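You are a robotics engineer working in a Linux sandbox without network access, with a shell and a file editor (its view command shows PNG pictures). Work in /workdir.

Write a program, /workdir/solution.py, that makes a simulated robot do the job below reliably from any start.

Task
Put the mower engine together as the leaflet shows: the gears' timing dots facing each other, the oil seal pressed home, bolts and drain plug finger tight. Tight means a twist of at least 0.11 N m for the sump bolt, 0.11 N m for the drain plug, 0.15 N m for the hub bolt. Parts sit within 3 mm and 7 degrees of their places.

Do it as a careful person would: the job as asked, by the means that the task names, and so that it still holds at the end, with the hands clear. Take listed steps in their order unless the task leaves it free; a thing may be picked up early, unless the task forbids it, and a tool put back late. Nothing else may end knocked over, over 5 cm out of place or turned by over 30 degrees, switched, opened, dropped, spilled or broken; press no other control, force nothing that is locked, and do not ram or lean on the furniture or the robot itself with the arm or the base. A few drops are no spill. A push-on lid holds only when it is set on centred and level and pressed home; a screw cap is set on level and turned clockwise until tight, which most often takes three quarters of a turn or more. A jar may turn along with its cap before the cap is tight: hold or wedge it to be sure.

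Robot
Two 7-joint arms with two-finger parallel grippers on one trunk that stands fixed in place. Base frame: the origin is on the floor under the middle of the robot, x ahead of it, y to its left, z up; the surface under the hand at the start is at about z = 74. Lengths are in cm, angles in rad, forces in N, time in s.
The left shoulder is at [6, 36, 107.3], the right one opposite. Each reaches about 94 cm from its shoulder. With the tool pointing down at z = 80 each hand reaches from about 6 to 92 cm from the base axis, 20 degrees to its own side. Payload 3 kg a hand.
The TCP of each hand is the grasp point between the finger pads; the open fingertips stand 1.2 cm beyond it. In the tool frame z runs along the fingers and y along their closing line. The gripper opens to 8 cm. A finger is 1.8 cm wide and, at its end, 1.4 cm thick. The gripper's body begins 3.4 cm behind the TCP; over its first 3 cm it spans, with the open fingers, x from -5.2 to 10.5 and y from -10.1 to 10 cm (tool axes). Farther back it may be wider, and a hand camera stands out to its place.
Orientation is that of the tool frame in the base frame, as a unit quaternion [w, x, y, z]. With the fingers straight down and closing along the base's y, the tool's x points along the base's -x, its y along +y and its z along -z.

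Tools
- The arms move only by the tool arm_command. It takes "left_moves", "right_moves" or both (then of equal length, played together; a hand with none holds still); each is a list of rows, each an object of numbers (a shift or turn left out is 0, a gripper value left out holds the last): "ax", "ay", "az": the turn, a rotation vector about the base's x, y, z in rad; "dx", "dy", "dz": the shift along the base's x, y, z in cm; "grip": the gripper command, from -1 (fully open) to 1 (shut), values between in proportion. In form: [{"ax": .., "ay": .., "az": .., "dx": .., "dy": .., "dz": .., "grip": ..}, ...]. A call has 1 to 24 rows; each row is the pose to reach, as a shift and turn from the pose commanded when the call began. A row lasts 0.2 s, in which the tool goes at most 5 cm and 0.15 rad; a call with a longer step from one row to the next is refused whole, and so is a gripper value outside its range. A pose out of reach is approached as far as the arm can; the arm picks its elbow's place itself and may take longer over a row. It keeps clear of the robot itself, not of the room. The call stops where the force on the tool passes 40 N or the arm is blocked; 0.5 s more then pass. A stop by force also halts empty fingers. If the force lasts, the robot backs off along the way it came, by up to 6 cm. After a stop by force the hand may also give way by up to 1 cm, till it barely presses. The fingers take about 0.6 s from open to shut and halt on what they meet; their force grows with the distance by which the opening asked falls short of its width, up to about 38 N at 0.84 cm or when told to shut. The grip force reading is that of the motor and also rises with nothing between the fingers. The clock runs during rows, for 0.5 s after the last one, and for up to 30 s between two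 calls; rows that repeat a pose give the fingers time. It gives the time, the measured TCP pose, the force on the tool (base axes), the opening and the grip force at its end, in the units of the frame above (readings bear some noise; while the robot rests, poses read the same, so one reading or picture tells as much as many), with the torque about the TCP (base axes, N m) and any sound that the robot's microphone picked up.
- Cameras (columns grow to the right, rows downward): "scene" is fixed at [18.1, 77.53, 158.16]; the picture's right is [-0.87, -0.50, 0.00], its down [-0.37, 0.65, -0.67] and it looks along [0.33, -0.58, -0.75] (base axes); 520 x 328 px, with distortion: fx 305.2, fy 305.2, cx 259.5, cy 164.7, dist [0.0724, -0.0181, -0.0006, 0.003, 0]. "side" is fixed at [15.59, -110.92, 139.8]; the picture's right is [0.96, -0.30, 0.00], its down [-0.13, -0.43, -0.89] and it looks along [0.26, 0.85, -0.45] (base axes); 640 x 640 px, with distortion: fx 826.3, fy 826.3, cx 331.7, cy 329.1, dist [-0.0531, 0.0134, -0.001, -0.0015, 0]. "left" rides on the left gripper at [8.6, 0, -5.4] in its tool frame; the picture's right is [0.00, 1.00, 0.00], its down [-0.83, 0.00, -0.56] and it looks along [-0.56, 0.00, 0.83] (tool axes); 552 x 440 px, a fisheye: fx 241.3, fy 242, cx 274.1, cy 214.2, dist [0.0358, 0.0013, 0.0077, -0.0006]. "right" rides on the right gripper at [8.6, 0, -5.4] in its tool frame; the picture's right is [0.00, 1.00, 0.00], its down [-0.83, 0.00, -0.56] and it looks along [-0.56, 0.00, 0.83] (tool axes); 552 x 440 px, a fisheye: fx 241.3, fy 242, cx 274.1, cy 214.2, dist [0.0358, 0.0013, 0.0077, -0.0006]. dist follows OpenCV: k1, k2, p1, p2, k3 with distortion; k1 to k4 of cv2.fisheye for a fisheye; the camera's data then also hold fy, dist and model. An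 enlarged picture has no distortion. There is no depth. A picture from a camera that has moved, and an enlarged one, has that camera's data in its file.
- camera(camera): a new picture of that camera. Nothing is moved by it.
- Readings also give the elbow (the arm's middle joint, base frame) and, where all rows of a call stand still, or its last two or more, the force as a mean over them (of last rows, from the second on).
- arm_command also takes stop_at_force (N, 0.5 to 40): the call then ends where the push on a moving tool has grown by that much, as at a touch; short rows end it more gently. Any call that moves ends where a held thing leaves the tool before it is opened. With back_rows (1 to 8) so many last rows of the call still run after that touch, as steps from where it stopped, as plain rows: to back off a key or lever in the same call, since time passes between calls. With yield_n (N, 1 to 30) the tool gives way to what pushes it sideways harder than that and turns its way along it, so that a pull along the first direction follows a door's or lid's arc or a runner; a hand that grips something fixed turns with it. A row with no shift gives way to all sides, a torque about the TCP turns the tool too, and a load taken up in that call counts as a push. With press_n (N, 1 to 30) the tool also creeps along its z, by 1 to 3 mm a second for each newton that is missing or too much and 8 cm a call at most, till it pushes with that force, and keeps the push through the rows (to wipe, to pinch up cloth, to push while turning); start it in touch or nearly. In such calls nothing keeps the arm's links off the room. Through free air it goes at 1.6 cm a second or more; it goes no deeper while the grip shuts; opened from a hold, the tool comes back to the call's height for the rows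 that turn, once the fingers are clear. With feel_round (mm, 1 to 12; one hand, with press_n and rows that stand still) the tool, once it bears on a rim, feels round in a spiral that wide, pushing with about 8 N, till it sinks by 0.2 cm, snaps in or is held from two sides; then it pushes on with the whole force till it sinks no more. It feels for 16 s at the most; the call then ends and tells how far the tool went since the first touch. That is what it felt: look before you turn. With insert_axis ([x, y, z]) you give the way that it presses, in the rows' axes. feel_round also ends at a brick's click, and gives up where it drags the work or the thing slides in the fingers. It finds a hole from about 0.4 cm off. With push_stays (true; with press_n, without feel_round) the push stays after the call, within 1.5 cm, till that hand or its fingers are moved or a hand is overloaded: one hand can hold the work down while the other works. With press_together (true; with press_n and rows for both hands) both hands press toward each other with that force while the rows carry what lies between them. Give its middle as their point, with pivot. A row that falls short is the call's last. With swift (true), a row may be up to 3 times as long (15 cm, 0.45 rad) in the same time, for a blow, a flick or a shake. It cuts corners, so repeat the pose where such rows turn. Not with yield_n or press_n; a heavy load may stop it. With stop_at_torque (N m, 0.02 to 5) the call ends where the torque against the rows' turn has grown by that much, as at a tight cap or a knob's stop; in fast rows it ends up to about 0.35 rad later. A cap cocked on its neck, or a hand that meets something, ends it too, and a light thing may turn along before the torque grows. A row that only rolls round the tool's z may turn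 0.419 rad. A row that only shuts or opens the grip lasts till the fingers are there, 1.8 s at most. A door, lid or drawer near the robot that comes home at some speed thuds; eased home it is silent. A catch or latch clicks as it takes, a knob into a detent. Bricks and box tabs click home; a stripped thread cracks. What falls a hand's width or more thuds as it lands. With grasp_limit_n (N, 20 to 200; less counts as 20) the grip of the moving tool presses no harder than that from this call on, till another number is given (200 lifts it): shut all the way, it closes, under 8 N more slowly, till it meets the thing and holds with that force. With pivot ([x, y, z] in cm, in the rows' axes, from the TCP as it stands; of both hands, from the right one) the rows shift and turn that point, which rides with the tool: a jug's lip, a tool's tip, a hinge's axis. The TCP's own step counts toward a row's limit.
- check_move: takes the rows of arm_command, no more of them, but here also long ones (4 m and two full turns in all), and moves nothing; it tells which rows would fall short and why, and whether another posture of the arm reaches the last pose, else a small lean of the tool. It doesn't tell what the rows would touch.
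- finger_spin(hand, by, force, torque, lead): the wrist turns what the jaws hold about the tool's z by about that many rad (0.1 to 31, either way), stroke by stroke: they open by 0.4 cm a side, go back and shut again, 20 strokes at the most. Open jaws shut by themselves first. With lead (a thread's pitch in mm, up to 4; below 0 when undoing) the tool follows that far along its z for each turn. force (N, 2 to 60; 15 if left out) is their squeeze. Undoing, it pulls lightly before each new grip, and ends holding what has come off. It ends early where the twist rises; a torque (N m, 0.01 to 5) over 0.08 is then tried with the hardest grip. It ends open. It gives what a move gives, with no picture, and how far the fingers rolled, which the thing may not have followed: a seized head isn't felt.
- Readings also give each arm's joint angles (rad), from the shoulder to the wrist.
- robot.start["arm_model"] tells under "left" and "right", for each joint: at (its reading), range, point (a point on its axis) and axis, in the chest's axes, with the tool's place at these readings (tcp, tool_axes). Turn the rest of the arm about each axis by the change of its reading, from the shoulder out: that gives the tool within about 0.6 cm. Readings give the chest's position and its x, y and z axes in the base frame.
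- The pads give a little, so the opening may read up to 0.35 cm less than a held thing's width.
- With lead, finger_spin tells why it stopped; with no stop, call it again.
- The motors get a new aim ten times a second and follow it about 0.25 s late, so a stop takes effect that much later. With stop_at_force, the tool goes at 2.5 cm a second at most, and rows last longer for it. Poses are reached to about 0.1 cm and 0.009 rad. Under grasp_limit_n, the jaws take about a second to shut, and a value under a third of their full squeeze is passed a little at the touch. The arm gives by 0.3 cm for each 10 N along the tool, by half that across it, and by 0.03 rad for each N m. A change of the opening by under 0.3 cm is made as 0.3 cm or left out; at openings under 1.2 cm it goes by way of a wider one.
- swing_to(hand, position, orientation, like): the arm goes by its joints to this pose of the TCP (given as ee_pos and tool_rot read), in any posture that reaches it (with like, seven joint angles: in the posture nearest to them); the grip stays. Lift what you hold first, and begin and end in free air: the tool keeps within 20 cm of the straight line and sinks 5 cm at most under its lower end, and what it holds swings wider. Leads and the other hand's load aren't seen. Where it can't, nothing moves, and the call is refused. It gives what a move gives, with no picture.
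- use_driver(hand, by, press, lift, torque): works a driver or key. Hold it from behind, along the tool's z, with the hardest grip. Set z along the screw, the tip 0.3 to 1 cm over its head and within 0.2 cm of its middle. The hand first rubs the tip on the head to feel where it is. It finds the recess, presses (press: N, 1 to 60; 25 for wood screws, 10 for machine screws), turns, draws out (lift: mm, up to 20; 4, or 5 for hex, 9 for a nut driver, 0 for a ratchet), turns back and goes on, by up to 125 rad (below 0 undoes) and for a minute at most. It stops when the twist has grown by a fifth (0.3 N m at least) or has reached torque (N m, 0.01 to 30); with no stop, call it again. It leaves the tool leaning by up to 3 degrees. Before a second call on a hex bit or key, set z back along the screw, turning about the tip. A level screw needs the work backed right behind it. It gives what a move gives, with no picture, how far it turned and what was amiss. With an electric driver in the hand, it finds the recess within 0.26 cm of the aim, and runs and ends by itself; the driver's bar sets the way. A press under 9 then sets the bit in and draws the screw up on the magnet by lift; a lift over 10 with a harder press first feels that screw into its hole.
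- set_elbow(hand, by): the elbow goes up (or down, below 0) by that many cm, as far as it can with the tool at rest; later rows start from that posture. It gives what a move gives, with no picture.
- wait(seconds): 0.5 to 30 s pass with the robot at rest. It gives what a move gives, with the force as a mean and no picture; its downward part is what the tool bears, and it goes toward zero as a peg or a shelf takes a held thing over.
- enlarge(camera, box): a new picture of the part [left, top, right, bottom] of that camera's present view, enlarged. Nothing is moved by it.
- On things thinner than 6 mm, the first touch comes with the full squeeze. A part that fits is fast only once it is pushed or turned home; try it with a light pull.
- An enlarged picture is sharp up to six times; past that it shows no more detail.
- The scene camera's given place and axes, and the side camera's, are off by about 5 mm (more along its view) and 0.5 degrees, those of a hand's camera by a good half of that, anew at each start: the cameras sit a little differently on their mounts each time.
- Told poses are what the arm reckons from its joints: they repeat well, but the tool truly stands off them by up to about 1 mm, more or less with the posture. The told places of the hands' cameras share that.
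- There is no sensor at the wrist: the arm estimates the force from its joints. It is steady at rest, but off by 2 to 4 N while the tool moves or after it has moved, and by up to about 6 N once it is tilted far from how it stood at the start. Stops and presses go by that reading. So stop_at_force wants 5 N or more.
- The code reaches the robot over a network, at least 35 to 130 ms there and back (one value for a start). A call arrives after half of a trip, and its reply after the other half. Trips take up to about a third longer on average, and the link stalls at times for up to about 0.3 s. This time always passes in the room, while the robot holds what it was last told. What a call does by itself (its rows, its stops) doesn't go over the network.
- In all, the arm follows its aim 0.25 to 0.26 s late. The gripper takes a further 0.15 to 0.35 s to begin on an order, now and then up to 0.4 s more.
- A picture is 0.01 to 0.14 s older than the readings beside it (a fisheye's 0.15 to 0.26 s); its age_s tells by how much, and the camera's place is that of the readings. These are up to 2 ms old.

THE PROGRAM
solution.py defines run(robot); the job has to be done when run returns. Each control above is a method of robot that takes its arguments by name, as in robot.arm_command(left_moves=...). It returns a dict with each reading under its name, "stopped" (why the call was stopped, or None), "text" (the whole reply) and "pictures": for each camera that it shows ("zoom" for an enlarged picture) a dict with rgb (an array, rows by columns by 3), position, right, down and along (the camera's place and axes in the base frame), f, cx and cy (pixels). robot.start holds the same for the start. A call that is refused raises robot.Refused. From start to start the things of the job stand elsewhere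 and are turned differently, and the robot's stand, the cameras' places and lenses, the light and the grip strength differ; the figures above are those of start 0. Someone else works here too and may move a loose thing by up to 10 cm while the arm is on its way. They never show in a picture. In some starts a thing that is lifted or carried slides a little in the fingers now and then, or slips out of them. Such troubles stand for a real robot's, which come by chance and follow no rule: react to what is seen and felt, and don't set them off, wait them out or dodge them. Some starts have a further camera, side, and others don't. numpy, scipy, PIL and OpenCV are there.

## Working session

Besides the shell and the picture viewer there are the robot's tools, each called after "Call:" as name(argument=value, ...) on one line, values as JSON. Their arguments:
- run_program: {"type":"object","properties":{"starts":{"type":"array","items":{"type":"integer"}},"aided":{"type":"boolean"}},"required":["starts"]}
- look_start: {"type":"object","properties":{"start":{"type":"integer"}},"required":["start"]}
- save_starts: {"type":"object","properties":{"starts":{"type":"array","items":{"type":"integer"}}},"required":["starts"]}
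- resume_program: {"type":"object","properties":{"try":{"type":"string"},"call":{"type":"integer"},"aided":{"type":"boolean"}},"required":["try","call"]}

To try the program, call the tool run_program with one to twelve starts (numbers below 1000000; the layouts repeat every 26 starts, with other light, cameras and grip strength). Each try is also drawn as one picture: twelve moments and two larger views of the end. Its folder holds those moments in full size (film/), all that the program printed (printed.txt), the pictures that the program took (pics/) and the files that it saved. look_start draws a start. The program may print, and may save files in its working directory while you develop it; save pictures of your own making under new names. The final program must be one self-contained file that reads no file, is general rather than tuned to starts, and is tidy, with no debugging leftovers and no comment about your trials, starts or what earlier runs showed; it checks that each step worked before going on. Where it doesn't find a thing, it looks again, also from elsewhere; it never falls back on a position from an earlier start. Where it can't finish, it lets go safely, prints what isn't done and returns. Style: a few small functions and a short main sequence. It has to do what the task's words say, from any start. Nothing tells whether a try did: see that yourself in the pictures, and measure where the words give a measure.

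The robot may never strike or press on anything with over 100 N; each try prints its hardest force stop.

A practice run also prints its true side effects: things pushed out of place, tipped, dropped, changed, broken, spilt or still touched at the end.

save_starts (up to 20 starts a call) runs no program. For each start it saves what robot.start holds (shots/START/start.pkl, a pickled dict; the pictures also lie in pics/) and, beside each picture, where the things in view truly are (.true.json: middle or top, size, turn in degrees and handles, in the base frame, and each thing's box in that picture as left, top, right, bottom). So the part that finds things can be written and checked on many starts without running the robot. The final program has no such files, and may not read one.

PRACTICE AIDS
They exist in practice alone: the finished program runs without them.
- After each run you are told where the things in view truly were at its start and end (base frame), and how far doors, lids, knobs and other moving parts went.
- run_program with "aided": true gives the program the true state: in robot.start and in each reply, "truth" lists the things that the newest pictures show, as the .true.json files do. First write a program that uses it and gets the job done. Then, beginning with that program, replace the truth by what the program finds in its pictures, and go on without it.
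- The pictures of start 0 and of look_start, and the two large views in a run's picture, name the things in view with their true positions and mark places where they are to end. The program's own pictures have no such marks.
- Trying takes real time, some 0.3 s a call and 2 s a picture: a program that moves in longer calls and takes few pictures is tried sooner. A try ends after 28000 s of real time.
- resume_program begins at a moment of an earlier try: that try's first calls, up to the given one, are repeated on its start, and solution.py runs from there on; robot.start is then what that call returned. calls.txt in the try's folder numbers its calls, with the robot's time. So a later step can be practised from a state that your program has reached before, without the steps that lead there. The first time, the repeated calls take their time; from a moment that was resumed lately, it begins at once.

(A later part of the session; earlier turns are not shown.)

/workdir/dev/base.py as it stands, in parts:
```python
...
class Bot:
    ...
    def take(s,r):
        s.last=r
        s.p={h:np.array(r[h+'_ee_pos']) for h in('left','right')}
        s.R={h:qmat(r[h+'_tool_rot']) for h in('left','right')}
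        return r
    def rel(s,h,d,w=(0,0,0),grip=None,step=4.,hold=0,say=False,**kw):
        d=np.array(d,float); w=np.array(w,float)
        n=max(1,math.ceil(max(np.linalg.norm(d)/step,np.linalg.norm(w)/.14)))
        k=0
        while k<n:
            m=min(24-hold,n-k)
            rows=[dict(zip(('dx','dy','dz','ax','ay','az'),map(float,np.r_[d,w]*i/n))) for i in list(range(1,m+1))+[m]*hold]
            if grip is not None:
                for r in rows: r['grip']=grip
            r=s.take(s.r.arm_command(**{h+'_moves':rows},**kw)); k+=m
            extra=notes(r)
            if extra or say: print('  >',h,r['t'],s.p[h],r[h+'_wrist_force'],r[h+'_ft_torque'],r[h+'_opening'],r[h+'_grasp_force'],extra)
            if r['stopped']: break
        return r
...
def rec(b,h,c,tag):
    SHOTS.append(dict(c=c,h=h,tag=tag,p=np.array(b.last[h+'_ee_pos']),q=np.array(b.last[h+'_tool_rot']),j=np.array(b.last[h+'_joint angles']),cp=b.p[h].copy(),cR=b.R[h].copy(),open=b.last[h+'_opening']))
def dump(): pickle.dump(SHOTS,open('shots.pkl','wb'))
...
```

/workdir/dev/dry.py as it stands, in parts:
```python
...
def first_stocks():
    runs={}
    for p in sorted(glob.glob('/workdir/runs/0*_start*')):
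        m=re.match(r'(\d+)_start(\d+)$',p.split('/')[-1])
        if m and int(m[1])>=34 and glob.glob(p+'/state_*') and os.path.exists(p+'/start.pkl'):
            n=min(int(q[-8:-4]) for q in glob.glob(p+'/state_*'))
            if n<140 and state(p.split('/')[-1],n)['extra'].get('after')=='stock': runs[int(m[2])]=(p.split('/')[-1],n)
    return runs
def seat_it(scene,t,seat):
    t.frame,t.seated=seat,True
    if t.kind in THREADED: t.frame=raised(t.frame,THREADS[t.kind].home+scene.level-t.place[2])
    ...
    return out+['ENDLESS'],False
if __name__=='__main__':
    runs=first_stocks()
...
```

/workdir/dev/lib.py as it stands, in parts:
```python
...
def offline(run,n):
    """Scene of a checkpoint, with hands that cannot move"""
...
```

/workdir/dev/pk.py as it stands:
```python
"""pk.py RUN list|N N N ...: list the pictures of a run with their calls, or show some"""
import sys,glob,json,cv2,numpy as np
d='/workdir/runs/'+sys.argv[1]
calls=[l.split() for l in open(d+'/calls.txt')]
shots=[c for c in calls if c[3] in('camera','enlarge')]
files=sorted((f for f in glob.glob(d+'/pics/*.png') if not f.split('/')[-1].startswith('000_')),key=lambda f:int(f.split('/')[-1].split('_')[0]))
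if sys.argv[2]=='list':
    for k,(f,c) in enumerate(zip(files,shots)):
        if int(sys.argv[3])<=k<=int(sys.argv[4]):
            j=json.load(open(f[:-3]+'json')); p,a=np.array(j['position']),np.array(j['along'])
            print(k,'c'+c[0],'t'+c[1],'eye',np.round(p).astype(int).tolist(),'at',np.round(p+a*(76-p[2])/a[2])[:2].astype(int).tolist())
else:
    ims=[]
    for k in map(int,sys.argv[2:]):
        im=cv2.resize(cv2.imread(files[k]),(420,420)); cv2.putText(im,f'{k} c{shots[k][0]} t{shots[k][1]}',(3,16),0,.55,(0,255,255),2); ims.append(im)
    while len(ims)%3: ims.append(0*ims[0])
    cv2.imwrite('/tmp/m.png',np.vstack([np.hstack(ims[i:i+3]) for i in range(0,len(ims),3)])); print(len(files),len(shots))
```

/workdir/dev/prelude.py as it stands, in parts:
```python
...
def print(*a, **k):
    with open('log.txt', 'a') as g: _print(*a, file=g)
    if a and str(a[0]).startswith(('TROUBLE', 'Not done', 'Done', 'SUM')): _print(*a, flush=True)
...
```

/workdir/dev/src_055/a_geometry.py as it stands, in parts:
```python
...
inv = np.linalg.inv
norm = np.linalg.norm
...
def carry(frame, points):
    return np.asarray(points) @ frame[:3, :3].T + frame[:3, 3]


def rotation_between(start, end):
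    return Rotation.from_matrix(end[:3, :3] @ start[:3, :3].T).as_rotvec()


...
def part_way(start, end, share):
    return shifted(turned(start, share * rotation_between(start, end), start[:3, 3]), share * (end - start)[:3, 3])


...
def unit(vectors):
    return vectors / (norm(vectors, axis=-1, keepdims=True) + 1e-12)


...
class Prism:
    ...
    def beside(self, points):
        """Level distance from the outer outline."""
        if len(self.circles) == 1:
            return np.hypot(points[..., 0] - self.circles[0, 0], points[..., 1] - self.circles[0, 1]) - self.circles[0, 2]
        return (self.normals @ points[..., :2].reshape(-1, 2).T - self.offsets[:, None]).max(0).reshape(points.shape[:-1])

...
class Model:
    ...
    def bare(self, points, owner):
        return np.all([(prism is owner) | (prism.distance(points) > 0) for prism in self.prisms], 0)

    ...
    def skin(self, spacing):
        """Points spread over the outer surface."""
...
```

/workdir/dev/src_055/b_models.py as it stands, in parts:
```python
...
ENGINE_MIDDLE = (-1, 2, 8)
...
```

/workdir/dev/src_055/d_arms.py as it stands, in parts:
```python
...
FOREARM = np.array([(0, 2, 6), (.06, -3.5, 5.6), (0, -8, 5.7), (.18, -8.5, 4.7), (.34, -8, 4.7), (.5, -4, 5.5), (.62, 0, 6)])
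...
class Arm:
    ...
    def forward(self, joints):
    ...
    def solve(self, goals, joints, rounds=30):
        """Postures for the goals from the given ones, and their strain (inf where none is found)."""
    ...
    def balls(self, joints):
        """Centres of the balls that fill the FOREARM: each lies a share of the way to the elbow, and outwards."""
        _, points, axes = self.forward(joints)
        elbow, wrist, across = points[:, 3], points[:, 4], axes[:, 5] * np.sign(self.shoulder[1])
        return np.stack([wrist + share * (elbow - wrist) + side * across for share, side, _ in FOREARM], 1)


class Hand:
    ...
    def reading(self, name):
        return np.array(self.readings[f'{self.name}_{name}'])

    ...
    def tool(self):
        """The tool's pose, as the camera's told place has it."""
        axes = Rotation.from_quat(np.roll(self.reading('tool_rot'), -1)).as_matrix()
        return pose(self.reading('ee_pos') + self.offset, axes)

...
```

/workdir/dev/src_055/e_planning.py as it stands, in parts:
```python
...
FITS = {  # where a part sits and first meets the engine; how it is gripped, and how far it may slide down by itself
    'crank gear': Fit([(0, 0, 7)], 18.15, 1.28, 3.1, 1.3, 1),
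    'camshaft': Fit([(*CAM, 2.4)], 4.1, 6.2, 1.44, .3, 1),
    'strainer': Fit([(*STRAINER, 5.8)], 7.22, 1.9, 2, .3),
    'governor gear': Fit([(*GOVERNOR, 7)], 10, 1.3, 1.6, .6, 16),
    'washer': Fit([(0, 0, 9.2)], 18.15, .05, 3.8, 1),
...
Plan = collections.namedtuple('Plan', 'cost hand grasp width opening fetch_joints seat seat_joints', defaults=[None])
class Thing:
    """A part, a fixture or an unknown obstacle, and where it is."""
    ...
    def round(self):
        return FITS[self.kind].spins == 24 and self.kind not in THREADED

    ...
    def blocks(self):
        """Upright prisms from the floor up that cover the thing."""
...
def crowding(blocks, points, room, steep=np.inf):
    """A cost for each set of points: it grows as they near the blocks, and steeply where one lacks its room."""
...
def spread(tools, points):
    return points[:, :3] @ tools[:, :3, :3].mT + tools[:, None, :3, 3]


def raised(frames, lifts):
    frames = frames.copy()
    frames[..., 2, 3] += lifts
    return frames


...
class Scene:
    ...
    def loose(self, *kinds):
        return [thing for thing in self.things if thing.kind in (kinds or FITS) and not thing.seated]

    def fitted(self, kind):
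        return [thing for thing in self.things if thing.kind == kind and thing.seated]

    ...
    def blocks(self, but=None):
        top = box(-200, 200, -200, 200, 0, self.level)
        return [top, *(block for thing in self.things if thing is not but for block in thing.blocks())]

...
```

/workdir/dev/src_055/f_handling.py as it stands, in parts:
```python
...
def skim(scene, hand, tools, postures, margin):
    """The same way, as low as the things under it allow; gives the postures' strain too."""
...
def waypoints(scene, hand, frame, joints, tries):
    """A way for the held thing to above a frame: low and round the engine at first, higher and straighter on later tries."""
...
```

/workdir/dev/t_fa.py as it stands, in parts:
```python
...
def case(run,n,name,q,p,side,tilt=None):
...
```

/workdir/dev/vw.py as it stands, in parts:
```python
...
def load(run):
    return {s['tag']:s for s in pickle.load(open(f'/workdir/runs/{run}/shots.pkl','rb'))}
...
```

```bash
cd /workdir && sed -n 1,195p src/h_recognise.py; sed -n 240,321p src/h_recognise.py; sed -n 352,400p src/h_recognise.py
```

```text
# ---------------------------------------------------------------------------------- recognition

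GREY = (.01, .03)
HUES = {'strainer': (.165, .35), 'washer': (.16, .33), 'sump bolt': (.11, .44), 'spool': (.28, .42),
        'seal': (.265, .12), 'hub': (.61, 0), 'governor gear': (-.245, -.24), 'camshaft': (.064, .167),
        'gasket': (.4, .05)}
HOLDERS = {'washer': [(-13.5, -21.3, 1.4)], 'gasket': [(9.7, -29, 1.2)], 'drain plug': [(-5.97, -37.3, 3.53)],
           'camshaft': [(9, 31.2, .4)]}
ROLLERS = (*THREADED, 'dowel', 'strainer', 'spool')
REVERSIBLE = ('strainer', 'washer', 'dowel', 'seal', 'pulley')
CASE_PIECES = Model([prism for prism in CASE.prisms if prism is not PLATE]), Model([PLATE])
LEAFLET = Model([box(k, 26.4 - k, -21, 21, 0, min(26.6, 2 * k + 2), seen='') for k in range(13)])


def chart(scene, step):
    """A grid of spots over the bench top."""
    xs, ys = np.arange(-24, 52, step), np.arange(-54, 74, step)
    return carry(scene.bench, grid(xs, ys, [0])).reshape(len(xs), len(ys), 3)


def gather(views, images, points):
    """The pictures' values at the points, one layer for each view; nan where a view doesn't tell."""
    values = np.full((len(views), *points.shape[:-1]), np.nan, 'f4')
    for layer, view, image in zip(values, views, images):
        pixels = view.pixels(points)
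        inside = view.covers(pixels)
        u, v = (pixels[inside] + .5).astype(int).T
        layer[inside] = image[v, u]
    return values


def average(values, axis=0, least=1):
    return np.nansum(values, axis) / np.maximum(np.isfinite(values).sum(axis), least)


def widened(mask, cells):
    size = 2 * math.ceil(cells) + 1
    return cv2.dilate(mask.astype('u1'), cv2.getStructuringElement(cv2.MORPH_ELLIPSE, (size, size))) > 0


def flesh(model, frame):
    """Some points of a resting model that show its own colour from above."""
    if tilt_of(frame) > .6 and model.radius < 1.2:
        return carry(frame, grid((-.15, .15), (-.15, .15), np.linspace(.3, model.height - .3, 8)))
    points = np.concatenate([rim - out * min(prism.wall or prism.radius, .7) / 2 + prism.high * Z
                             for prism in model.prisms for rim, out in [next(Prism.outlines(prism, .5))]])
    points = points[~model.hides(points + .2 * Z, 500 * Z)] - .05 * Z
    return carry(frame, points[::1 + len(points) // 50])


def resting_poses(kind):
    """The ways that a part may rest, with its middle above the origin."""
    model = MODELS[kind]
    ways = [(np.eye(4), 60 if model.radius > 5 else 1)] * (kind not in THREADED)
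    ways += [(model.tipped(model.rests[1]), 30)] if kind in ROLLERS else []
    for frame, count in ways:
        yield spins(count) @ shifted(frame, -carry(frame, model.height / 2 * Z) * [1, 1, 0])


def halo(thing, views, tints):
    """How much the surroundings of a thing have its colour."""
    screens = [(thing.model, thing.frame)]
    return average(np.concatenate([tint[view.outlined(screens, .8) & ~view.outlined(screens, .35)]
                                   for view, tint in zip(views, tints)]))


def tint_of(kind, view, screens, margin=0):
    """How well the pixels have a part's colour; nan on and round the hand and the known things of like colour."""
    tint = view.likeness(HUES.get(kind, GREY))
    tint = np.maximum(tint, view.likeness(GREY)) if kind == 'camshaft' else tint
    covered, unknown = view.outlined(view.screens, .3), np.zeros(tint.shape, bool)
    pieces = [(piece, frame) for model, frame in screens for piece in (CASE_PIECES if model is CASE else [model])]
    for model, frame in sorted(pieces, key=lambda piece: -piece[1][2, 3] - piece[0].height):
        shown = view.outlined([(model, frame)], .1) & ~covered
        if model is LEAFLET or tint[shown].sum() > .25 * shown.sum():
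            unknown |= view.outlined([(model, frame)], margin) if margin else shown
        covered |= shown
    return np.where(unknown | view.outlined(view.screens, .3), np.nan, tint)


def colour_misfit(view, tint, point, reach, chance):
    """A function that tells how far sets of points are from just covering the tinted pixels near a point."""
    scale, tinted = view.scale(point), cv2.blur(np.nan_to_num(tint).astype('f4'), (3, 3)) > .45
    away = cv2.distanceTransform((~tinted).astype('u1'), cv2.DIST_L2, 3) / scale
    away = np.log1p(np.minimum(away, np.where(np.isnan(tint), .25, 6)) / .1)
    blob = np.argwhere(tinted)[:, ::-1]
    blob = blob[norm(blob - view.pixels(point), axis=1) < reach * scale]
    blob = chance.choice(blob, 40).astype('f4') if len(blob) else np.zeros((1, 2), 'f4')

    def misfit(points):
        pixels = view.pixels(points).astype('f4')
        left_out = np.sqrt(abs(((pixels ** 2).sum(-1)[..., None] - 2 * pixels @ blob.T).min(1) + (blob ** 2).sum(1)))
        return (np.nan_to_num(gather([view], [away], points)[0], nan=1.25).mean(1)
                + np.log1p(np.maximum(np.minimum(left_out / scale / reach, 1) - .04, 0) / .04).mean(1))

    return misfit


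def fill_colour(thing, views, tints, chance, count=240):
    """Clearly different frames in which a thing covers just the tinted pixels, and the measure of misfit."""
    model, big = thing.model, thing.model.radius > 5
    centre, skin = model.height / 2 * Z, model.skin(model.radius / 12)
    skin = chance.choice(skin[model.distance(skin) > -.02], 100)
    reach = norm(skin - centre, axis=1).max() + 1.5
    misfits = [colour_misfit(view, tint, thing.middle, reach, chance) for view, tint in zip(views, tints)]

    def misfit(frames):
        return np.mean([each(spread(frames, skin)) for each in misfits], 0)

    frames, costs = np.tile(pose(thing.middle), (count, 1, 1)), np.full(count, np.inf)
    frames[:, :3, :3] = turn(chance.normal(0, .25 if big else 9, (count, 3)) * (1, 1, 0)) @ spins(count)[:, :3, :3]
    for step in np.geomspace(.5, .02, 80):
        tried, (shifts, turns) = frames.copy(), chance.normal(0, step, (2, count, 3)) * (chance.random((2, count, 1)) < .6)
        tried[:, :3, 3] += (1.5 + model.radius / 2) * shifts
        tried[:, :3, :3] = turn(turns) @ tried[:, :3, :3]
        new = misfit(tried @ pose(-centre)) + 9 * big * (tried[:, 2, 2] < .5)
        frames[new < costs], costs = tried[new < costs], np.minimum(new, costs)
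    chosen = []
    for frame in frames[costs.argsort()[:150]] @ pose(-centre):
        if len(chosen) < 4 and all(abs(frame[:3, 2] @ other[:3, 2]) < .93 or big and frame[:3, 0] @ other[:3, 0] < .95
                                   for other in chosen):
            chosen.append(frame)
    return chosen, misfit


def guesses(scene, thing, views, frames):
    """The frames, also end for end, and the best fit of each way of resting near the first one and near the thing."""
    model, centre, rested = thing.model, thing.model.height / 2 * Z, []
    if model.radius > 5:
        return frames
    for tilt, (near, span) in itertools.product(model.rests, ((Thing(thing.kind, frames[0]), 8), (thing, 18))):
        rest = shifted(model.tipped(tilt), -carry(model.tipped(tilt), centre) * (1, 1, 0))
        turns = flat(*near.middle[:2], scene.floor(near.foot)) @ spins(36 if 0 < tilt < math.pi else 1) @ rest
        shifts = .15 * grid(*[range(-span, span + 1)] * 2, [0])
        rested.append(likeliest(model, views, turns, shifts, .15, scene.screens(thing), .02))
    return [*rested, *frames, *map(thing.reversed, frames)]


def clearance(scene, thing):
    """How far points on a thing are from all other things; below 0 where they would lie inside."""
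    points = carry(thing.frame, thing.model.skin(.5))
    return np.min([model.distance(carry(inv(frame), points)) for model, frame in scene.screens(thing)], 0)


def buried(scene, thing):
    """Whether a thing would lie within another one, or just where one of its kind is known to be."""
    twins = [other for other in scene.things if other.kind == thing.kind and other is not thing]
    return (np.mean(clearance(scene, thing) < -.25) > .1
            or any(norm((other.middle - thing.middle) * (1, 1, .3)) < .7 for other in twins))


def plausibility(scene, thing):
    """A bonus for a pose of rest on a floor, and a cost for one that sinks in or that nothing props up."""
    height = thing.foot[2] - scene.floor(thing.foot)
    if abs(height) < .1 and thing.resting:
        return .06
    return -.15 * (clearance(scene, thing).min() > .4) - (height < -.5 and thing.model.radius < 5)


def identify(scene, thing, views):
    """Fit a thing to close pictures in whatever pose suits them best; returns how convincing that is."""
    model, screens, centre = thing.model, scene.screens(thing), thing.model.height / 2 * Z
    tints, fits = [tint_of(thing.kind, view, screens) for view in views], []
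    frames, misfit = fill_colour(thing, views, tints, scene.chance)
    sharp = [view.reddened() for view in views] if thing.kind == 'gasket' else views
    teeth = max(getattr(prism, 'count', 6 * (len(prism.circles) == 6)) for prism in model.prisms)
    for frame in [thing.frame, *guesses(scene, thing, sharp, frames)]:
        for span, reach in ((.6, .3), (.1, .15)):
            phases = frame @ spins(4 * teeth)[:4] if teeth else [frame]
            frame = likeliest(model, sharp, phases, grid(*[np.linspace(-span, span, 5)] * 3), max(.1, span / 2), screens)
            thing.frame = frame = refine(model, sharp, frame, (.2, .2, .2, .1, .1, .1), reach, screens, centre=centre)[0]
        thing.frame, share = fit_tumbled(thing, sharp, frame, scene.floor(thing.foot), .12, screens)
        fits.append((share - .2 * misfit(thing.frame[None])[0] + plausibility(scene, thing), share, thing.frame))
    _, share, thing.frame = max(fits, key=lambda fit: fit[0])
    if thing.kind in REVERSIBLE and thing.frame[2, 2] < 0:
        thing.frame = thing.reversed(thing.frame)
    thing.frame = laid(thing.frame) if thing.round or thing.lying else thing.frame
    tints = [view.likeness(HUES.get(thing.kind, GREY)) for view in views]
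    tint = average(gather(views, tints, flesh(model, thing.frame)), None)
    spill = halo(thing, views, [tint_of(thing.kind, view, screens, .3) for view in views])
    return share * (.1 + tint) ** .25 * (1 - spill) ** 2


def examine(scene, thing):
    """Look closely from two sides how a thing rests; returns whether it is there at all."""
    points = thing.middle + (max(thing.model.radius, thing.model.height / 2) + 3) * np.r_[np.eye(3), -np.eye(3)]
    views = [peek(scene, thing).look(points)]
    views.append(peek(scene, thing, views[0].eye).look(points))
    there = identify(scene, thing, views) > .47 and not buried(scene, thing)
    if there and thing.kind in DOTS:
        read_dot(scene, thing, views)
    return there

        spots = chart(self.scene, step)
        spots[..., 2] = self.scene.floor(spots)
        for frames in resting_poses(kind):
            probe = min(flesh(model, frames[0]), key=lambda point: norm(point[:2]))
            tinted = average(gather(self.views, images, spots + probe[2] * Z)) > .4
            shifts = spots[widened(tinted, norm(probe[:2]) / step)]
            shifts = shifts[self.top.beside(shifts) < 1]
            scores = np.array([average(gather(self.views, images, flesh(model, frame) + shifts[:, None]), (0, 2), 16)
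                               for frame in frames])
            some = scores.max(0, initial=0) > .3
            shifts, scores = shifts[some], scores[:, some]
            edges = np.full((len(self.views), *scores.shape), np.nan)
            for layer, view in zip(edges, self.views):
                seen = view.covers(view.pixels(shifts + probe), 10)
                if seen.any():
                    centre = shifts[seen].mean(0)
                    layer[:, seen] = search(model, [view], pose(centre) @ frames, shifts[seen] - centre, step)
            scores += average(edges)
            for _ in range(3 if model.radius > 3 else 10 + 2 * len(FITS[kind].seats)):
                if scores.max(initial=0) > .6:
                    k, j = np.unravel_index(scores.argmax(), scores.shape)
                    yield shifted(frames[k], shifts[j])
                    scores[:, norm(shifts - shifts[j], axis=1) < max(1.2, model.height / 3)] = 0

    def confirm(self, thing, tint):
        """Take a close look at a doubtful sighting."""
        scene = self.scene
        views = [peek(scene, thing).look(thing.corners(2.5))]
        locate(scene, thing, views, 1., .2 if thing.upright else math.pi)
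        share, tints = locate(scene, thing, views, .3), [views[0].likeness(HUES.get(thing.kind, GREY))]
        tint = max(tint, average(gather(views, tints, flesh(thing.model, thing.frame)), None))
        spill = halo(thing, views, [tint_of(thing.kind, views[0], scene.screens(), .3)])
        return share * tint ** .25 * (1 - spill) > .52 and not buried(scene, thing)

    def leads(self, kind):
        """Points where a lost part may be: patches of its colour, of about its size and near its trail."""
        scene, model, spots = self.scene, MODELS[kind], self.spots
        tints, size = [tint_of(kind, view, scene.screens(), .5) for view in self.views], max(model.radius, model.height / 2)
        heights = scene.floor(spots + 15 * Z) - scene.level + np.linspace(.2, min(1.5 * size, 5), 5)[:, None, None]
        points = spots + heights[..., None] * Z
        tinted = (average(gather(self.views, tints, points), least=2) > .45) & (self.top.beside(spots) < 0)
        patches = cv2.connectedComponents(widened(tinted.any(0), size / 2).astype('u1'))[1]
        area, found = 5 * min(size, 4) * model.radius, [(1, np.r_[scene.trail[:2], scene.floor(scene.trail) + size / 2])]
        for patch in range(1, patches.max() + 1):
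            cells = tinted & (patches == patch)
            found.append((abs(math.log(cells.any(0).sum() / area)) / 2, points[cells].mean(0)))
        return [point for _, point in sorted(found, key=lambda lead: lead[0] + norm((lead[1] - scene.trail)[:2]) / 20 + scene.whim() / 3)]

    def hunt(self, kind):
        """Follow the leads to a lost part, till it is found."""
        for point in self.leads(kind)[:5]:
            thing = Thing(kind, pose(point - MODELS[kind].height / 2 * Z))
            if len(self.scene.loose(kind)) < len(self.scene.seats(kind)) and examine(self.scene, thing):
                self.add(thing)

    def find(self, kind, former):
        """Add the missing parts of a kind to the scene; they may be in a holder or where they were before."""
        scene, options = self.scene, []
        tints = [view.likeness(HUES.get(kind, GREY)) for view in self.views]
        fresh = self.masked(tints)
        off_case = self.masked([tint_of(kind, view, [(CASE, scene.bench)], .3) for view in self.views])
        known = former + [scene.bench @ flat(*at) for at in HOLDERS.get(kind, [])]
        known += scene.seats(kind) if kind == scene.task else []
        for k, frame in enumerate([*known, *self.sightings(kind, fresh)]):
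            thing, new = Thing(kind, frame), k >= len(known)
            if views := self.near(thing.middle):
                share = locate(scene, thing, views, .6, .55 if kind == 'drain plug' else .2, False)
                tint = average(gather(self.views, fresh if new else tints, flesh(thing.model, thing.frame)), None, 16)
                score = share * tint ** .5 * (1 - (new and halo(thing, self.views, off_case)))
                stereo = sum((shows(scene, thing, view) or 0) > .7 for view in views) > 1
                sure = score * (1 - halo(thing, self.views, tints)) > .6 and stereo if new else score > .5
                options.append((score, thing, new, sure, tint))
        doubted = []
        for score, thing, new, sure, tint in sorted(options, key=lambda option: -option[0]):
            others = [other.middle for other in scene.loose(kind) + doubted if other.upright == thing.upright]
            wanted = len(scene.loose(kind)) < len(scene.seats(kind)) and len(doubted) < 5 and score > .2
            if wanted and not (new and buried(scene, thing)) and all(norm(thing.middle - at) > 1.1 for at in others):
                if examine(scene, thing) if new and kind == scene.task else sure or self.confirm(thing, tint):
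                    self.add(thing)
                else:
                    doubted.append(thing)



def check_bench(scene, view):
    """Raise Trouble if the picture shows bare bench top where a loose part should be."""
    for thing in scene.loose():
        points = flesh(thing.model, thing.frame)
        if view.sees(points, scene.screens(thing)).mean() > .8 and average(gather([view], [view.green], points), None) > .85:
            raise Trouble(f'the {thing.kind} has been moved')
```

```bash
cd /workdir && cat > dev/carries.py <<'EOF'
"""collect the carries of all layouts (offline) -> /tmp/carries_N.pkl"""
from dry import *
runs=first_stocks(); byl={}
for s,r in runs.items(): byl[s%26]=(s,r)
part=int(sys.argv[1]); out=[]
for l,(s,r) in sorted(byl.items())[part::2]:
    scene=offline(*r)
    for kind in FITS:
        while scene.seats(kind):
            ts,seats=scene.loose(kind),scene.seats(kind)
            options=[(plan,t) for t in ts for seat in seats if (plan:=scene.plan(t,seat))]
            if not options:
                t=(ts or [Thing(kind,seats[0])])[0]; scene.things+=[t]*(not ts); seat_it(scene,t,seats[0]); continue
            plan,t=min(options,key=lambda o:o[0].cost)
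            out.append(dict(s=s,run=r,kind=kind,frame=t.frame,plan=tuple(plan._replace(hand=plan.hand.name)),
                 things=[(o.kind,o.frame,o.seated) for o in scene.things if o.kind in FITS and o is not t]))
            seat_it(scene,t,min(seats,key=lambda seat:norm((seat-plan.seat)[:3,3])))
    print(s,len(out),flush=True)
    pickle.dump(out,open(f'/tmp/carries_{part}.pkl','wb'))
EOF
(T=900 dev/r dev/carries.py 0 > /tmp/c0.log 2>&1 &) ; T=560 dev/r dev/carries.py 1 | tr '\n' ' '; cat /tmp/c0.log | tr '\n' ' '
```

```text
53 14 55 30 57 45 85 58 9 75 11 90 39 107 41 123 43 140 45 156 21 173 23 189 25 204 52 16 28 31 30 46 32 62 8 79 10 94 64 109 66 124 42 141 44 157 20 173 22 189 24 206 
```

```bash
cd /workdir && cat > dev/rt.py <<'EOF'
"""route evaluation helpers"""
from dry import *
def teleport(hand,tool,joints):
    q=hand.arm.solve(tool[None],joints[None])[0][0]; r=hand.readings; n=hand.name
    r[n+'_joint angles']=q; r[n+'_ee_pos']=tool[:3,3]-hand.offset; r[n+'_tool_rot']=np.roll(Rotation.from_matrix(tool[:3,:3]).as_quat(),1); hand.aim=tool
_c={}
def setup(c):
    if c['s'] not in _c:
        sc=offline(*c['run']); _c.clear(); _c[c['s']]=sc,[t for t in sc.things if t.kind not in FITS]
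    scene,fixed=_c[c['s']]; scene.things=list(fixed)
    for kind,frame,seated in c['things']:
        t=Thing(kind,frame); t.seated=seated; scene.things.append(t)
    plan=Plan(*c['plan']); h=[h for h in scene.hands if h.name==plan.hand][0]; plan=plan._replace(hand=h); t=Thing(c['kind'],c['frame'])
    teleport(h,t.frame@plan.grasp,plan.fetch_joints); h.readings[h.name+'_opening']=plan.width; h.load,h.grasp=t,plan.grasp
    return scene,h,raised(plan.seat,max(0,scene.level+FITS[c['kind']].mouth-plan.seat[2,3])+.8),plan.seat_joints
def risks(scene,h,tools):
    tools=np.r_[[h.aim],tools]
    passed=np.array([part_way(*e,s) for e in itertools.pairwise(tools) for s in np.linspace(.1,.9,5)])
    dt=np.repeat([max(norm((b-a)[:3,3])/2.5,norm(rotation_between(a,b))/.25)+.9 for a,b in itertools.pairwise(tools)],5)/5
    P=spread(passed@inv(h.grasp),h.load.model.skin(.8)); mid=P.mean(1); hh=P[...,2].min(1)-scene.level
    b=carry(inv(scene.bench),mid); d=np.minimum.reduce([b[:,0]+19.5,b[:,1]+49,66-b[:,1]]); s=.35*np.maximum(hh,0)+.5
    off=.4*np.exp(-np.maximum(d,0)/s)
    gap=np.min([k.beside(mid) for k in scene.case.blocks() if k.high>scene.level+4],0)
    open_=not scene.fitted('cover')
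    inside=(next(scene.case.blocks()).beside(mid)<.3)*(.6 if open_ else .2)
    nook=.08*np.exp(-np.maximum(gap,0)/s)
    return np.array([(dt*r).sum() for r in (off,inside,nook,.01+.002*hh,np.ones(len(dt)))]),b,hh
def all_carries(): return pickle.load(open('/tmp/carries_0.pkl','rb'))+pickle.load(open('/tmp/carries_1.pkl','rb'))
if __name__=='__main__':
    tot=collections.defaultdict(lambda:np.zeros(5)); t0=time.time(); C=all_carries(); worst=[]
    for i,c in enumerate(C):
        scene,h,frame,joints=setup(c)
        tools,_=waypoints(scene,h,frame,joints,0)
        r,b,hh=risks(scene,h,tools); tot[c['kind']]+=r; k=np.argmin(b[:,0]+19.5-hh)
        worst.append((r[0],i,c['s'],c['kind'],b[0].round(0),b[-1].round(0),b[k].round(0)))
    for k,v in tot.items(): print(f'{k:14}',(v/25).round(2))
    print('all',(sum(tot.values())/25).round(2),f'{(time.time()-t0)/len(C):.2f}s each')
    for w in sorted(worst,key=lambda w:-w[0])[:int(sys.argv[1])]: print(f'{w[0]:.2f}',*w[1:])
EOF
dev/r dev/rt.py 30
```

```text
crank gear     [ 0.19  2.86  0.73  0.93 27.23]
camshaft       [ 0.11  1.85  0.6   0.7  25.61]
strainer       [ 0.38  0.87  0.39  0.48 20.02]
governor gear  [ 0.38  1.43  0.71  0.74 27.96]
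washer         [ 0.75  2.52  0.66  0.78 21.43]
spool          [ 0.39  1.07  0.61  0.7  26.78]
dowel          [ 0.97  0.28  1.39  1.61 57.67]
gasket         [ 0.3   2.68  0.7   0.97 23.19]
cover          [ 0.63  3.07  0.76  0.99 25.02]
sump bolt      [ 1.76  0.32  1.33  1.67 56.79]
drain plug     [ 1.2   0.51  1.13  1.35 41.43]
seal           [ 0.5   0.87  0.75  0.71 19.86]
pulley         [ 0.15  0.8   0.7   0.95 27.34]
hub            [ 0.28  1.04  0.87  0.83 22.78]
hub bolt       [0.15 0.36 0.31 0.26 6.98]
all [  8.12  20.53  11.64  13.67 430.09] 0.13s each
4.58 182 22 sump bolt [-19. -11.   2.] [ 5.  9. 16.] [-12.  -9.  23.]
2.63 306 39 sump bolt [-18. -17.   1.] [ 5.  9. 16.] [-12.   5.  21.]
2.63 276 9 sump bolt [-13. -10.   2.] [-7.  8. 16.] [-11.  -8.  22.]
2.55 89 10 sump bolt [-16.  -3.   2.] [-8. -5. 16.] [-16.  -3.  14.]
2.43 106 64 seal [-17.   7.   2.] [-1.  0. 21.] [-16.   7.  15.]
2.35 156 44 hub [-16.   1.   4.] [-0.  0. 23.] [-16.   1.  16.]
2.29 91 10 seal [-18.   5.   2.] [-0. -0. 21.] [-17.   5.  14.]
2.26 216 53 sump bolt [ -7. -43.   1.] [-7.  8. 16.] [-12.  -0.  21.]
2.19 72 8 sump bolt [  0. -43.   1.] [-7.  8. 16.] [-12.  -4.  20.]
1.94 120 66 sump bolt [-15.   1.   2.] [ 5.  9. 16.] [-15.   1.  14.]
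1.84 134 42 sump bolt [-17. -16.   1.] [ 4.  8. 20.] [-11. -15.  16.]
1.82 56 32 sump bolt [-15.  -8.   2.] [-8. -5. 16.] [-15.  -8.  14.]
1.75 22 28 dowel [-16.  -8.   2.] [-1. 12. 11.] [-11.   2.  15.]
1.72 10 52 sump bolt [-15.  -5.   2.] [ 5.  9. 16.] [-14.  -5.  14.]
1.64 335 43 dowel [-16. -16.   2.] [-1. 12. 11.] [-11.  -6.  15.]
1.61 373 21 sump bolt [-16.   3.   2.] [ 5.  9. 16.] [-15.   3.  14.]
1.57 73 8 sump bolt [-15. -11.   2.] [ 4.  9. 16.] [-12.  -8.  16.]
1.56 241 57 dowel [-18. -25.   2.] [-1. 11. 11.] [-11.   2.  15.]
1.52 136 42 sump bolt [-17. -33.   2.] [-8. -6. 16.] [-17. -33.   9.]
1.50 131 42 dowel [-15.  10.   2.] [-2. -7. 12.] [-11.  -0.  15.]
1.50 41 30 drain plug [ -6. -37.   5.] [-3.  7. 15.] [-13.  -3.  15.]
1.47 37 30 dowel [-6. -8.  3.] [-1. 12. 11.] [-13.   3.  14.]
1.46 376 21 seal [-15.  12.   2.] [-0.  1. 21.] [-15.  12.  13.]
1.43 312 39 hub bolt [-14.  -1.   2.] [-0.  0. 23.] [-7.  3. 23.]
1.41 44 30 hub [-13.   9.   4.] [-0.  0. 23.] [-12.   9.  17.]
1.40 260 85 drain plug [ -6. -37.   5.] [-3.  7. 15.] [-11.   3.  15.]
1.40 167 20 sump bolt [-14. -13.   2.] [ 4.  8. 22.] [ -9. -10.  21.]
1.40 259 85 sump bolt [-14.   4.   2.] [-8. -5. 16.] [-14.   4.  14.]
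1.39 58 32 drain plug [ -6. -37.   5.] [-3.  7. 15.] [-11.  -3.  15.]
1.39 90 10 drain plug [ -6. -37.   5.] [-3.  7. 15.] [-11.  -3.  15.]
```

```bash
cd /workdir && cat > dev/rt2.py <<'EOF'
from rt import *
def route2(scene, hand, goal, joints, berth, far, inset, twist):
    postures = np.linspace(hand.reading('joint angles'), hand.arm.solve(goal[None], joints[None])[0][0], 200)
    middle = carry(scene.bench, ENGINE_MIDDLE)[:2]
    places = hand.arm.forward(postures)[0][:, :2, 3] - middle
    k = np.clip(abs(places[:,1]).argmin(), 50, 150)
    bump = np.interp(range(200), (0, k, 199), (0, 1, 0))
    if far: places += np.outer(bump, (far, 0) - places[k])
    postures[:,6] += twist*np.minimum(1,2.5*bump)
    skirting = unit(places) * np.maximum(norm(places, axis=1, keepdims=True), berth) + middle
    skirting = np.clip(skirting, scene.bare.min(0)[:2] + inset, scene.bare.max(0)[:2] - inset)
    places = np.r_[places[:1] + middle, skirting, places[-1:] + middle]
    line = np.c_[places, np.r_[postures[:1], postures, postures[-1:]]]
    lengths = np.r_[0, np.cumsum(abs(np.diff(line, axis=0) / (8, 8, *[.5] * 7)).max(1) + 1e-6)]
    shares = np.linspace(0, 1, 1 + math.ceil(lengths[-1]))
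    line = np.array([np.interp(shares * lengths[-1], lengths, column) for column in line.T]).T
    tools = hand.arm.forward(line[:, 2:])[0]
    tools[:, :3, 3] = np.c_[line[:, :2], np.interp(shares, (0, 1), (hand.aim[2, 3], goal[2, 3]))]
    tools[0], tools[-1] = hand.aim, goal
    return tools, hand.arm.solve(tools, line[:, 2:])[0]
CANDS=[(15,0,1,0),(11,0,1,0),(0,0,1,0),(15,0,-1.5,0),(15,16,1,0),(15,22,1,0),(11,11,1,0),(15,0,1,1),(15,0,1,-1),(15,0,4,0)]
if __name__=='__main__':
    part=int(sys.argv[1]); C=pickle.load(open(f'/tmp/carries_{part}.pkl','rb')); out=[]
    for c in C:
        scene,h,frame,joints=setup(c); margin=1.8+h.load.model.radius/6; res=[]
        for cand in CANDS:
            tools,postures,strain=skim(scene,h,*route2(scene,h,frame@h.grasp,joints,*cand),margin)
            strain += crowding([h.arm.other_shoulder], h.arm.balls(postures), FOREARM[:, 2])
            ok=strain.max() < 2 + 2 * strain[[0, -1]].max() < np.inf and abs(np.diff(postures, axis=0)).max() < .8
            res.append(np.r_[ok,risks(scene,h,tools)[0]])
        out.append((c['kind'],norm((frame - scene.bench)[:2, 3]) < 1,np.array(res),risks(scene,h,waypoints(scene,h,frame,joints,0)[0])[0]))
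    pickle.dump(out,open(f'/tmp/rt2_{part}.pkl','wb'))
EOF
cat > dev/rt3.py <<'EOF'
import pickle,numpy as np,itertools
np.set_printoptions(precision=2,suppress=True,linewidth=170)
R=pickle.load(open('/tmp/rt2_0.pkl','rb'))+pickle.load(open('/tmp/rt2_1.pkl','rb'))
print('now',sum(r[3] for r in R)/25)
def ev(ix):
    t=np.zeros(5); n=np.zeros(10,int)
    for kind,central,res,now in R:
        c=[(res[i,1:5].sum()+1000*(1-res[i,0]),i) for i in ix]; b=min(c)
        t+=res[b[1],1:] if b[0]<1000 else now; n[b[1]]+=1
    return t/25,round(t[:4].sum()/25,1),n
for ix in [(0,1,2),(0,1,2,3),(0,1,2,4),(0,1,2,5),(0,1,2,6),(0,1,2,7,8),(0,1,2,9),(0,1,2,3,4),(0,1,2,4,7,8),range(10)]: print(list(ix),*ev(ix))
EOF
(dev/r dev/rt2.py 0 > /tmp/c0.log 2>&1 &) ; dev/r dev/rt2.py 1; sleep 15; cat /tmp/c0.log; python3 dev/rt3.py
```

```text
now [  8.12  20.53  11.64  13.67 430.09]
[0, 1, 2] [  7.11  20.22  11.53  13.41 418.04] 52.3 [129  62 219   0   0   0   0   0   0   0]
[0, 1, 2, 3] [  6.81  20.11  11.18  13.32 419.5 ] 51.4 [101  43 213  53   0   0   0   0   0   0]
[0, 1, 2, 4] [  6.41  19.59  11.54  13.54 430.75] 51.1 [106  50 200   0  54   0   0   0   0   0]
[0, 1, 2, 5] [  6.52  19.68  11.39  13.67 434.85] 51.3 [109  54 203   0   0  44   0   0   0   0]
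[0, 1, 2, 6] [  6.35  19.3   12.28  13.51 424.67] 51.4 [116  44 194   0   0   0  56   0   0   0]
[0, 1, 2, 7, 8] [  6.83  19.79  11.45  13.46 426.41] 51.5 [ 93  55 213   0   0   0   0  22  27   0]
[0, 1, 2, 9] [  6.83  19.94  11.57  13.44 418.2 ] 51.8 [ 75  53 213   0   0   0   0   0   0  69]
[0, 1, 2, 3, 4] [  6.26  19.48  11.21  13.42 430.29] 50.4 [ 84  34 194  48  50   0   0   0   0   0]
[0, 1, 2, 4, 7, 8] [  6.32  19.18  11.48  13.57 435.69] 50.5 [ 84  47 195   0  48   0   0  14  22   0]
[0, 1, 2, 3, 4, 5, 6, 7, 8, 9] [  5.78  18.55  11.29  13.54 438.83] 49.2 [ 33  21 178  38  23  24  17   3  15  58]
```

```bash
cd /workdir && cat >> dev/rt3.py <<'EOF'
print()
def ev2(ix,w):
    t=np.zeros(5); n=np.zeros(10,int)
    for kind,central,res,now in R:
        c=[(res[i,1:5]@w+1000*(1-res[i,0]),i) for i in ix]; b=min(c)
        t+=res[b[1],1:] if b[0]<1000 else now; n[b[1]]+=1
    return t/25,n
for ix in [(0,1,2),(0,1,2,4),(0,1,2,4,5,6),(0,1,2,3,4),range(10)]: print(list(ix),*ev2(ix,np.array([3,1,.3,.3])))
import collections
d=collections.defaultdict(lambda:np.zeros(3))
for kind,central,res,now in R:
    ok=res[:,0]>0
    d[kind]+=now[0],(res[ok,1].min() if ok.any() else now[0]),res[4,0]
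for k,v in d.items(): print(k,v/25)
EOF
python3 dev/rt3.py | tail -21
```

```text
[0, 1, 2] [  6.95  19.86  12.26  13.91 428.16] [154  74 182   0   0   0   0   0   0   0]
[0, 1, 2, 4] [  6.07  19.01  12.71  14.44 452.96] [112  54 152   0  92   0   0   0   0   0]
[0, 1, 2, 4, 5, 6] [  5.86  18.4   12.95  14.77 466.08] [103  45 136   0  48  53  25   0   0   0]
[0, 1, 2, 3, 4] [  5.86  18.93  12.45  14.3  450.82] [ 93  44 148  37  88   0   0   0   0   0]
[0, 1, 2, 3, 4, 5, 6, 7, 8, 9] [  5.35  17.85  12.52  14.47 463.58] [ 35  20 125  25  37  42  23  10  27  66]
crank gear [0.19 0.16 0.48]
camshaft [0.11 0.08 0.68]
strainer [0.38 0.27 0.64]
governor gear [0.38 0.23 0.76]
washer [0.75 0.62 0.12]
spool [0.39 0.19 0.8 ]
dowel [0.97 0.38 1.56]
gasket [0.3  0.27 0.88]
cover [0.63 0.57 0.28]
sump bolt [1.76 1.14 0.76]
drain plug [1.2  0.23 0.56]
seal [0.5  0.45 0.44]
pulley [0.15 0.14 0.88]
hub [0.28 0.22 0.76]
hub bolt [0.15 0.14 0.04]
```

```bash
cd /workdir && python3 dev/pk.py 055_start56 list 200 900 | awk -F'[][, ]+' '{ if ($7<100) print }' | head -60
```

```text
200 c743 t1550.8 eye [38, -4, 95] at [44, 8]
201 c744 t1550.9 eye [38, -4, 95] at [44, 8]
202 c753 t1571.1 eye [38, -4, 95] at [43, 7]
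203 c754 t1571.1 eye [38, -4, 95] at [43, 7]
223 c813 t1692.3 eye [41, 12, 95] at [43, 0]
224 c814 t1692.3 eye [41, 12, 95] at [43, 0]
225 c824 t1713.5 eye [41, 13, 95] at [43, 0]
226 c825 t1713.6 eye [41, 13, 95] at [43, 0]
228 c833 t1727.5 eye [38, -7, 95] at [41, -13]
247 c900 t1865.8 eye [48, -7, 92] at [40, -15]
282 c1022 t2138.8 eye [38, -7, 95] at [41, -13]
299 c1081 t2260.9 eye [47, -10, 95] at [42, -13]
315 c1135 t2382.6 eye [39, -11, 98] at [37, -10]
330 c1189 t2501.6 eye [46, -21, 98] at [34, 0]
331 c1191 t2503.1 eye [46, -22, 90] at [38, -8]
347 c1242 t2616.5 eye [43, -22, 98] at [37, 2]
348 c1245 t2619.6 eye [44, -23, 90] at [39, -8]
385 c1369 t2895.2 eye [39, -11, 97] at [38, -9]
```

```bash
cd /workdir && python3 dev/pk.py 055_start56 201 203 224 226 228 247 282 299 315 331 348 385
```

```text
386 386
```

View /tmp/m.png

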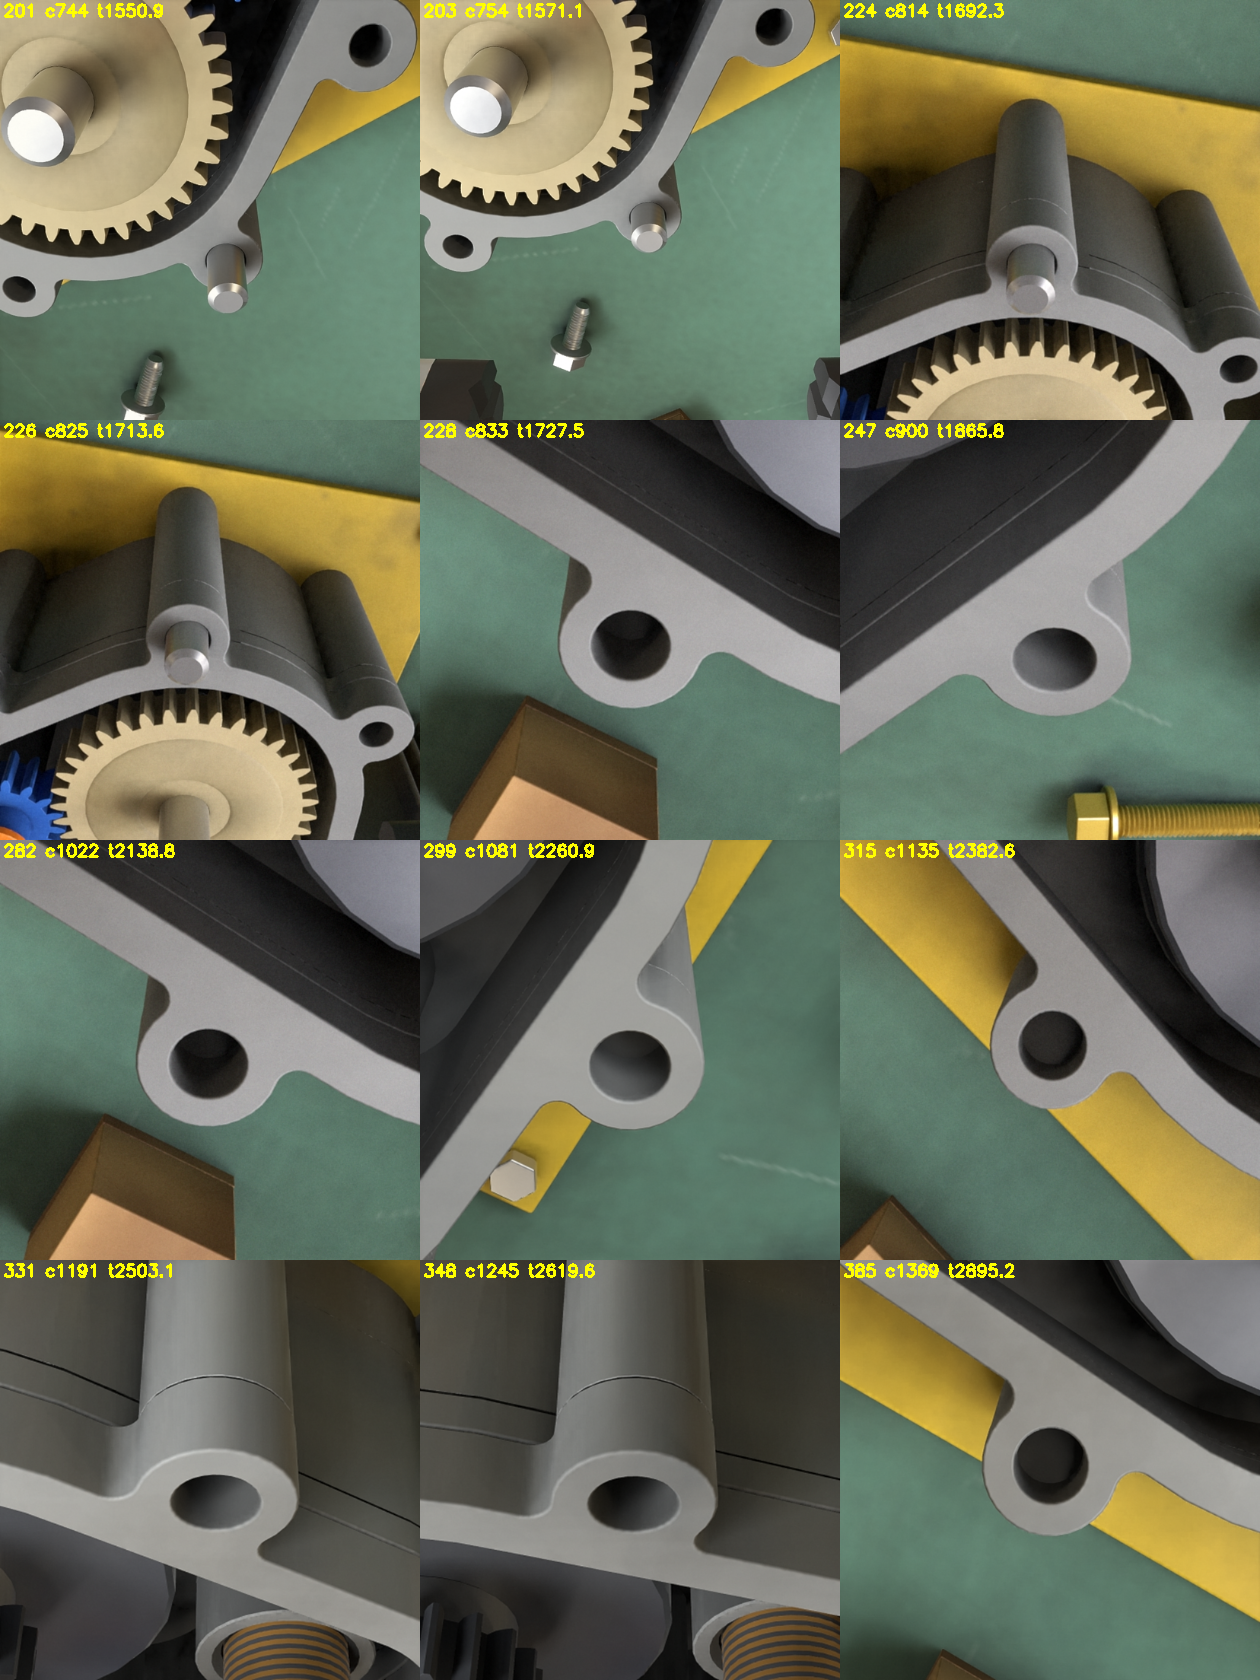

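```bash
cd /workdir && cat dev/t_stock.py | head -40; cat dev/full.py | head -60; grep -n "Trouble\|>> take_stock\|>> examine\|>> approach.*dowel" runs/051_start57/log.txt | cut -c1-160 | head -20
```

```text
"""offline: first stock from the logged pictures, compared with the logged stock"""
from dry import *
import lib
runs=first_stocks()
for s in [int(a) for a in sys.argv[1].split(',')]:
    if s not in runs: continue
    run,n=runs[s]; old=offline(run,n); scene=offline(run,n); V=run_views(run); vs=[v for c,v in V.items() if c<=n and 'model' not in v.lens]
    for v in vs: v.set_mount(old.hands[v.hand=='right'].mount)
    scene.things=scene.things[:2]; lib.overview=lambda sc:vs[:16]; asked=[]
    Survey.confirm=lambda sv,t,tint:asked.append(f'{t.kind}@{rel(scene,t.frame)[:2,3].round()}') or any(norm(o.middle-t.middle)<1 for o in old.loose(t.kind))
    t0=time.time(); take_stock(scene)
    diff=[f'{t.kind}@{rel(scene,t.frame)[:3,3].round(1)}' for t in scene.loose() if not any(norm(o.middle-t.middle)<.4 for o in old.loose(t.kind))]
    print(s,run,len(scene.loose()),len(old.loose()),'diff',diff,'asked',asked,f'{time.time()-t0:.0f}s',flush=True)

28:>> take_stock 37 t59 
129:Trouble: the fingers missed the crank gear.
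132:>> take_stock 96 t208
466:>> approach 394 t816 dowel@[-14.2, -13.3, 1.2] left cost 2.0 w1 o1.9 to [-1.9, -6.3, 6.8]/0
521:>> approach 440 t898 dowel@[-17.6, -24.8, 1.2] left cost 2.1 w1 o1.9 to [-0.9, 11.1, 6.8]/0
537:Trouble: the dowel slipped out.
542:>> take_stock 457 t930
573:>> approach 497 t1019 dowel@[-11.4, -24.1, 1.2] left cost 3.1 w1 o1.9 to [-0.9, 11.1, 6.8]/0
```

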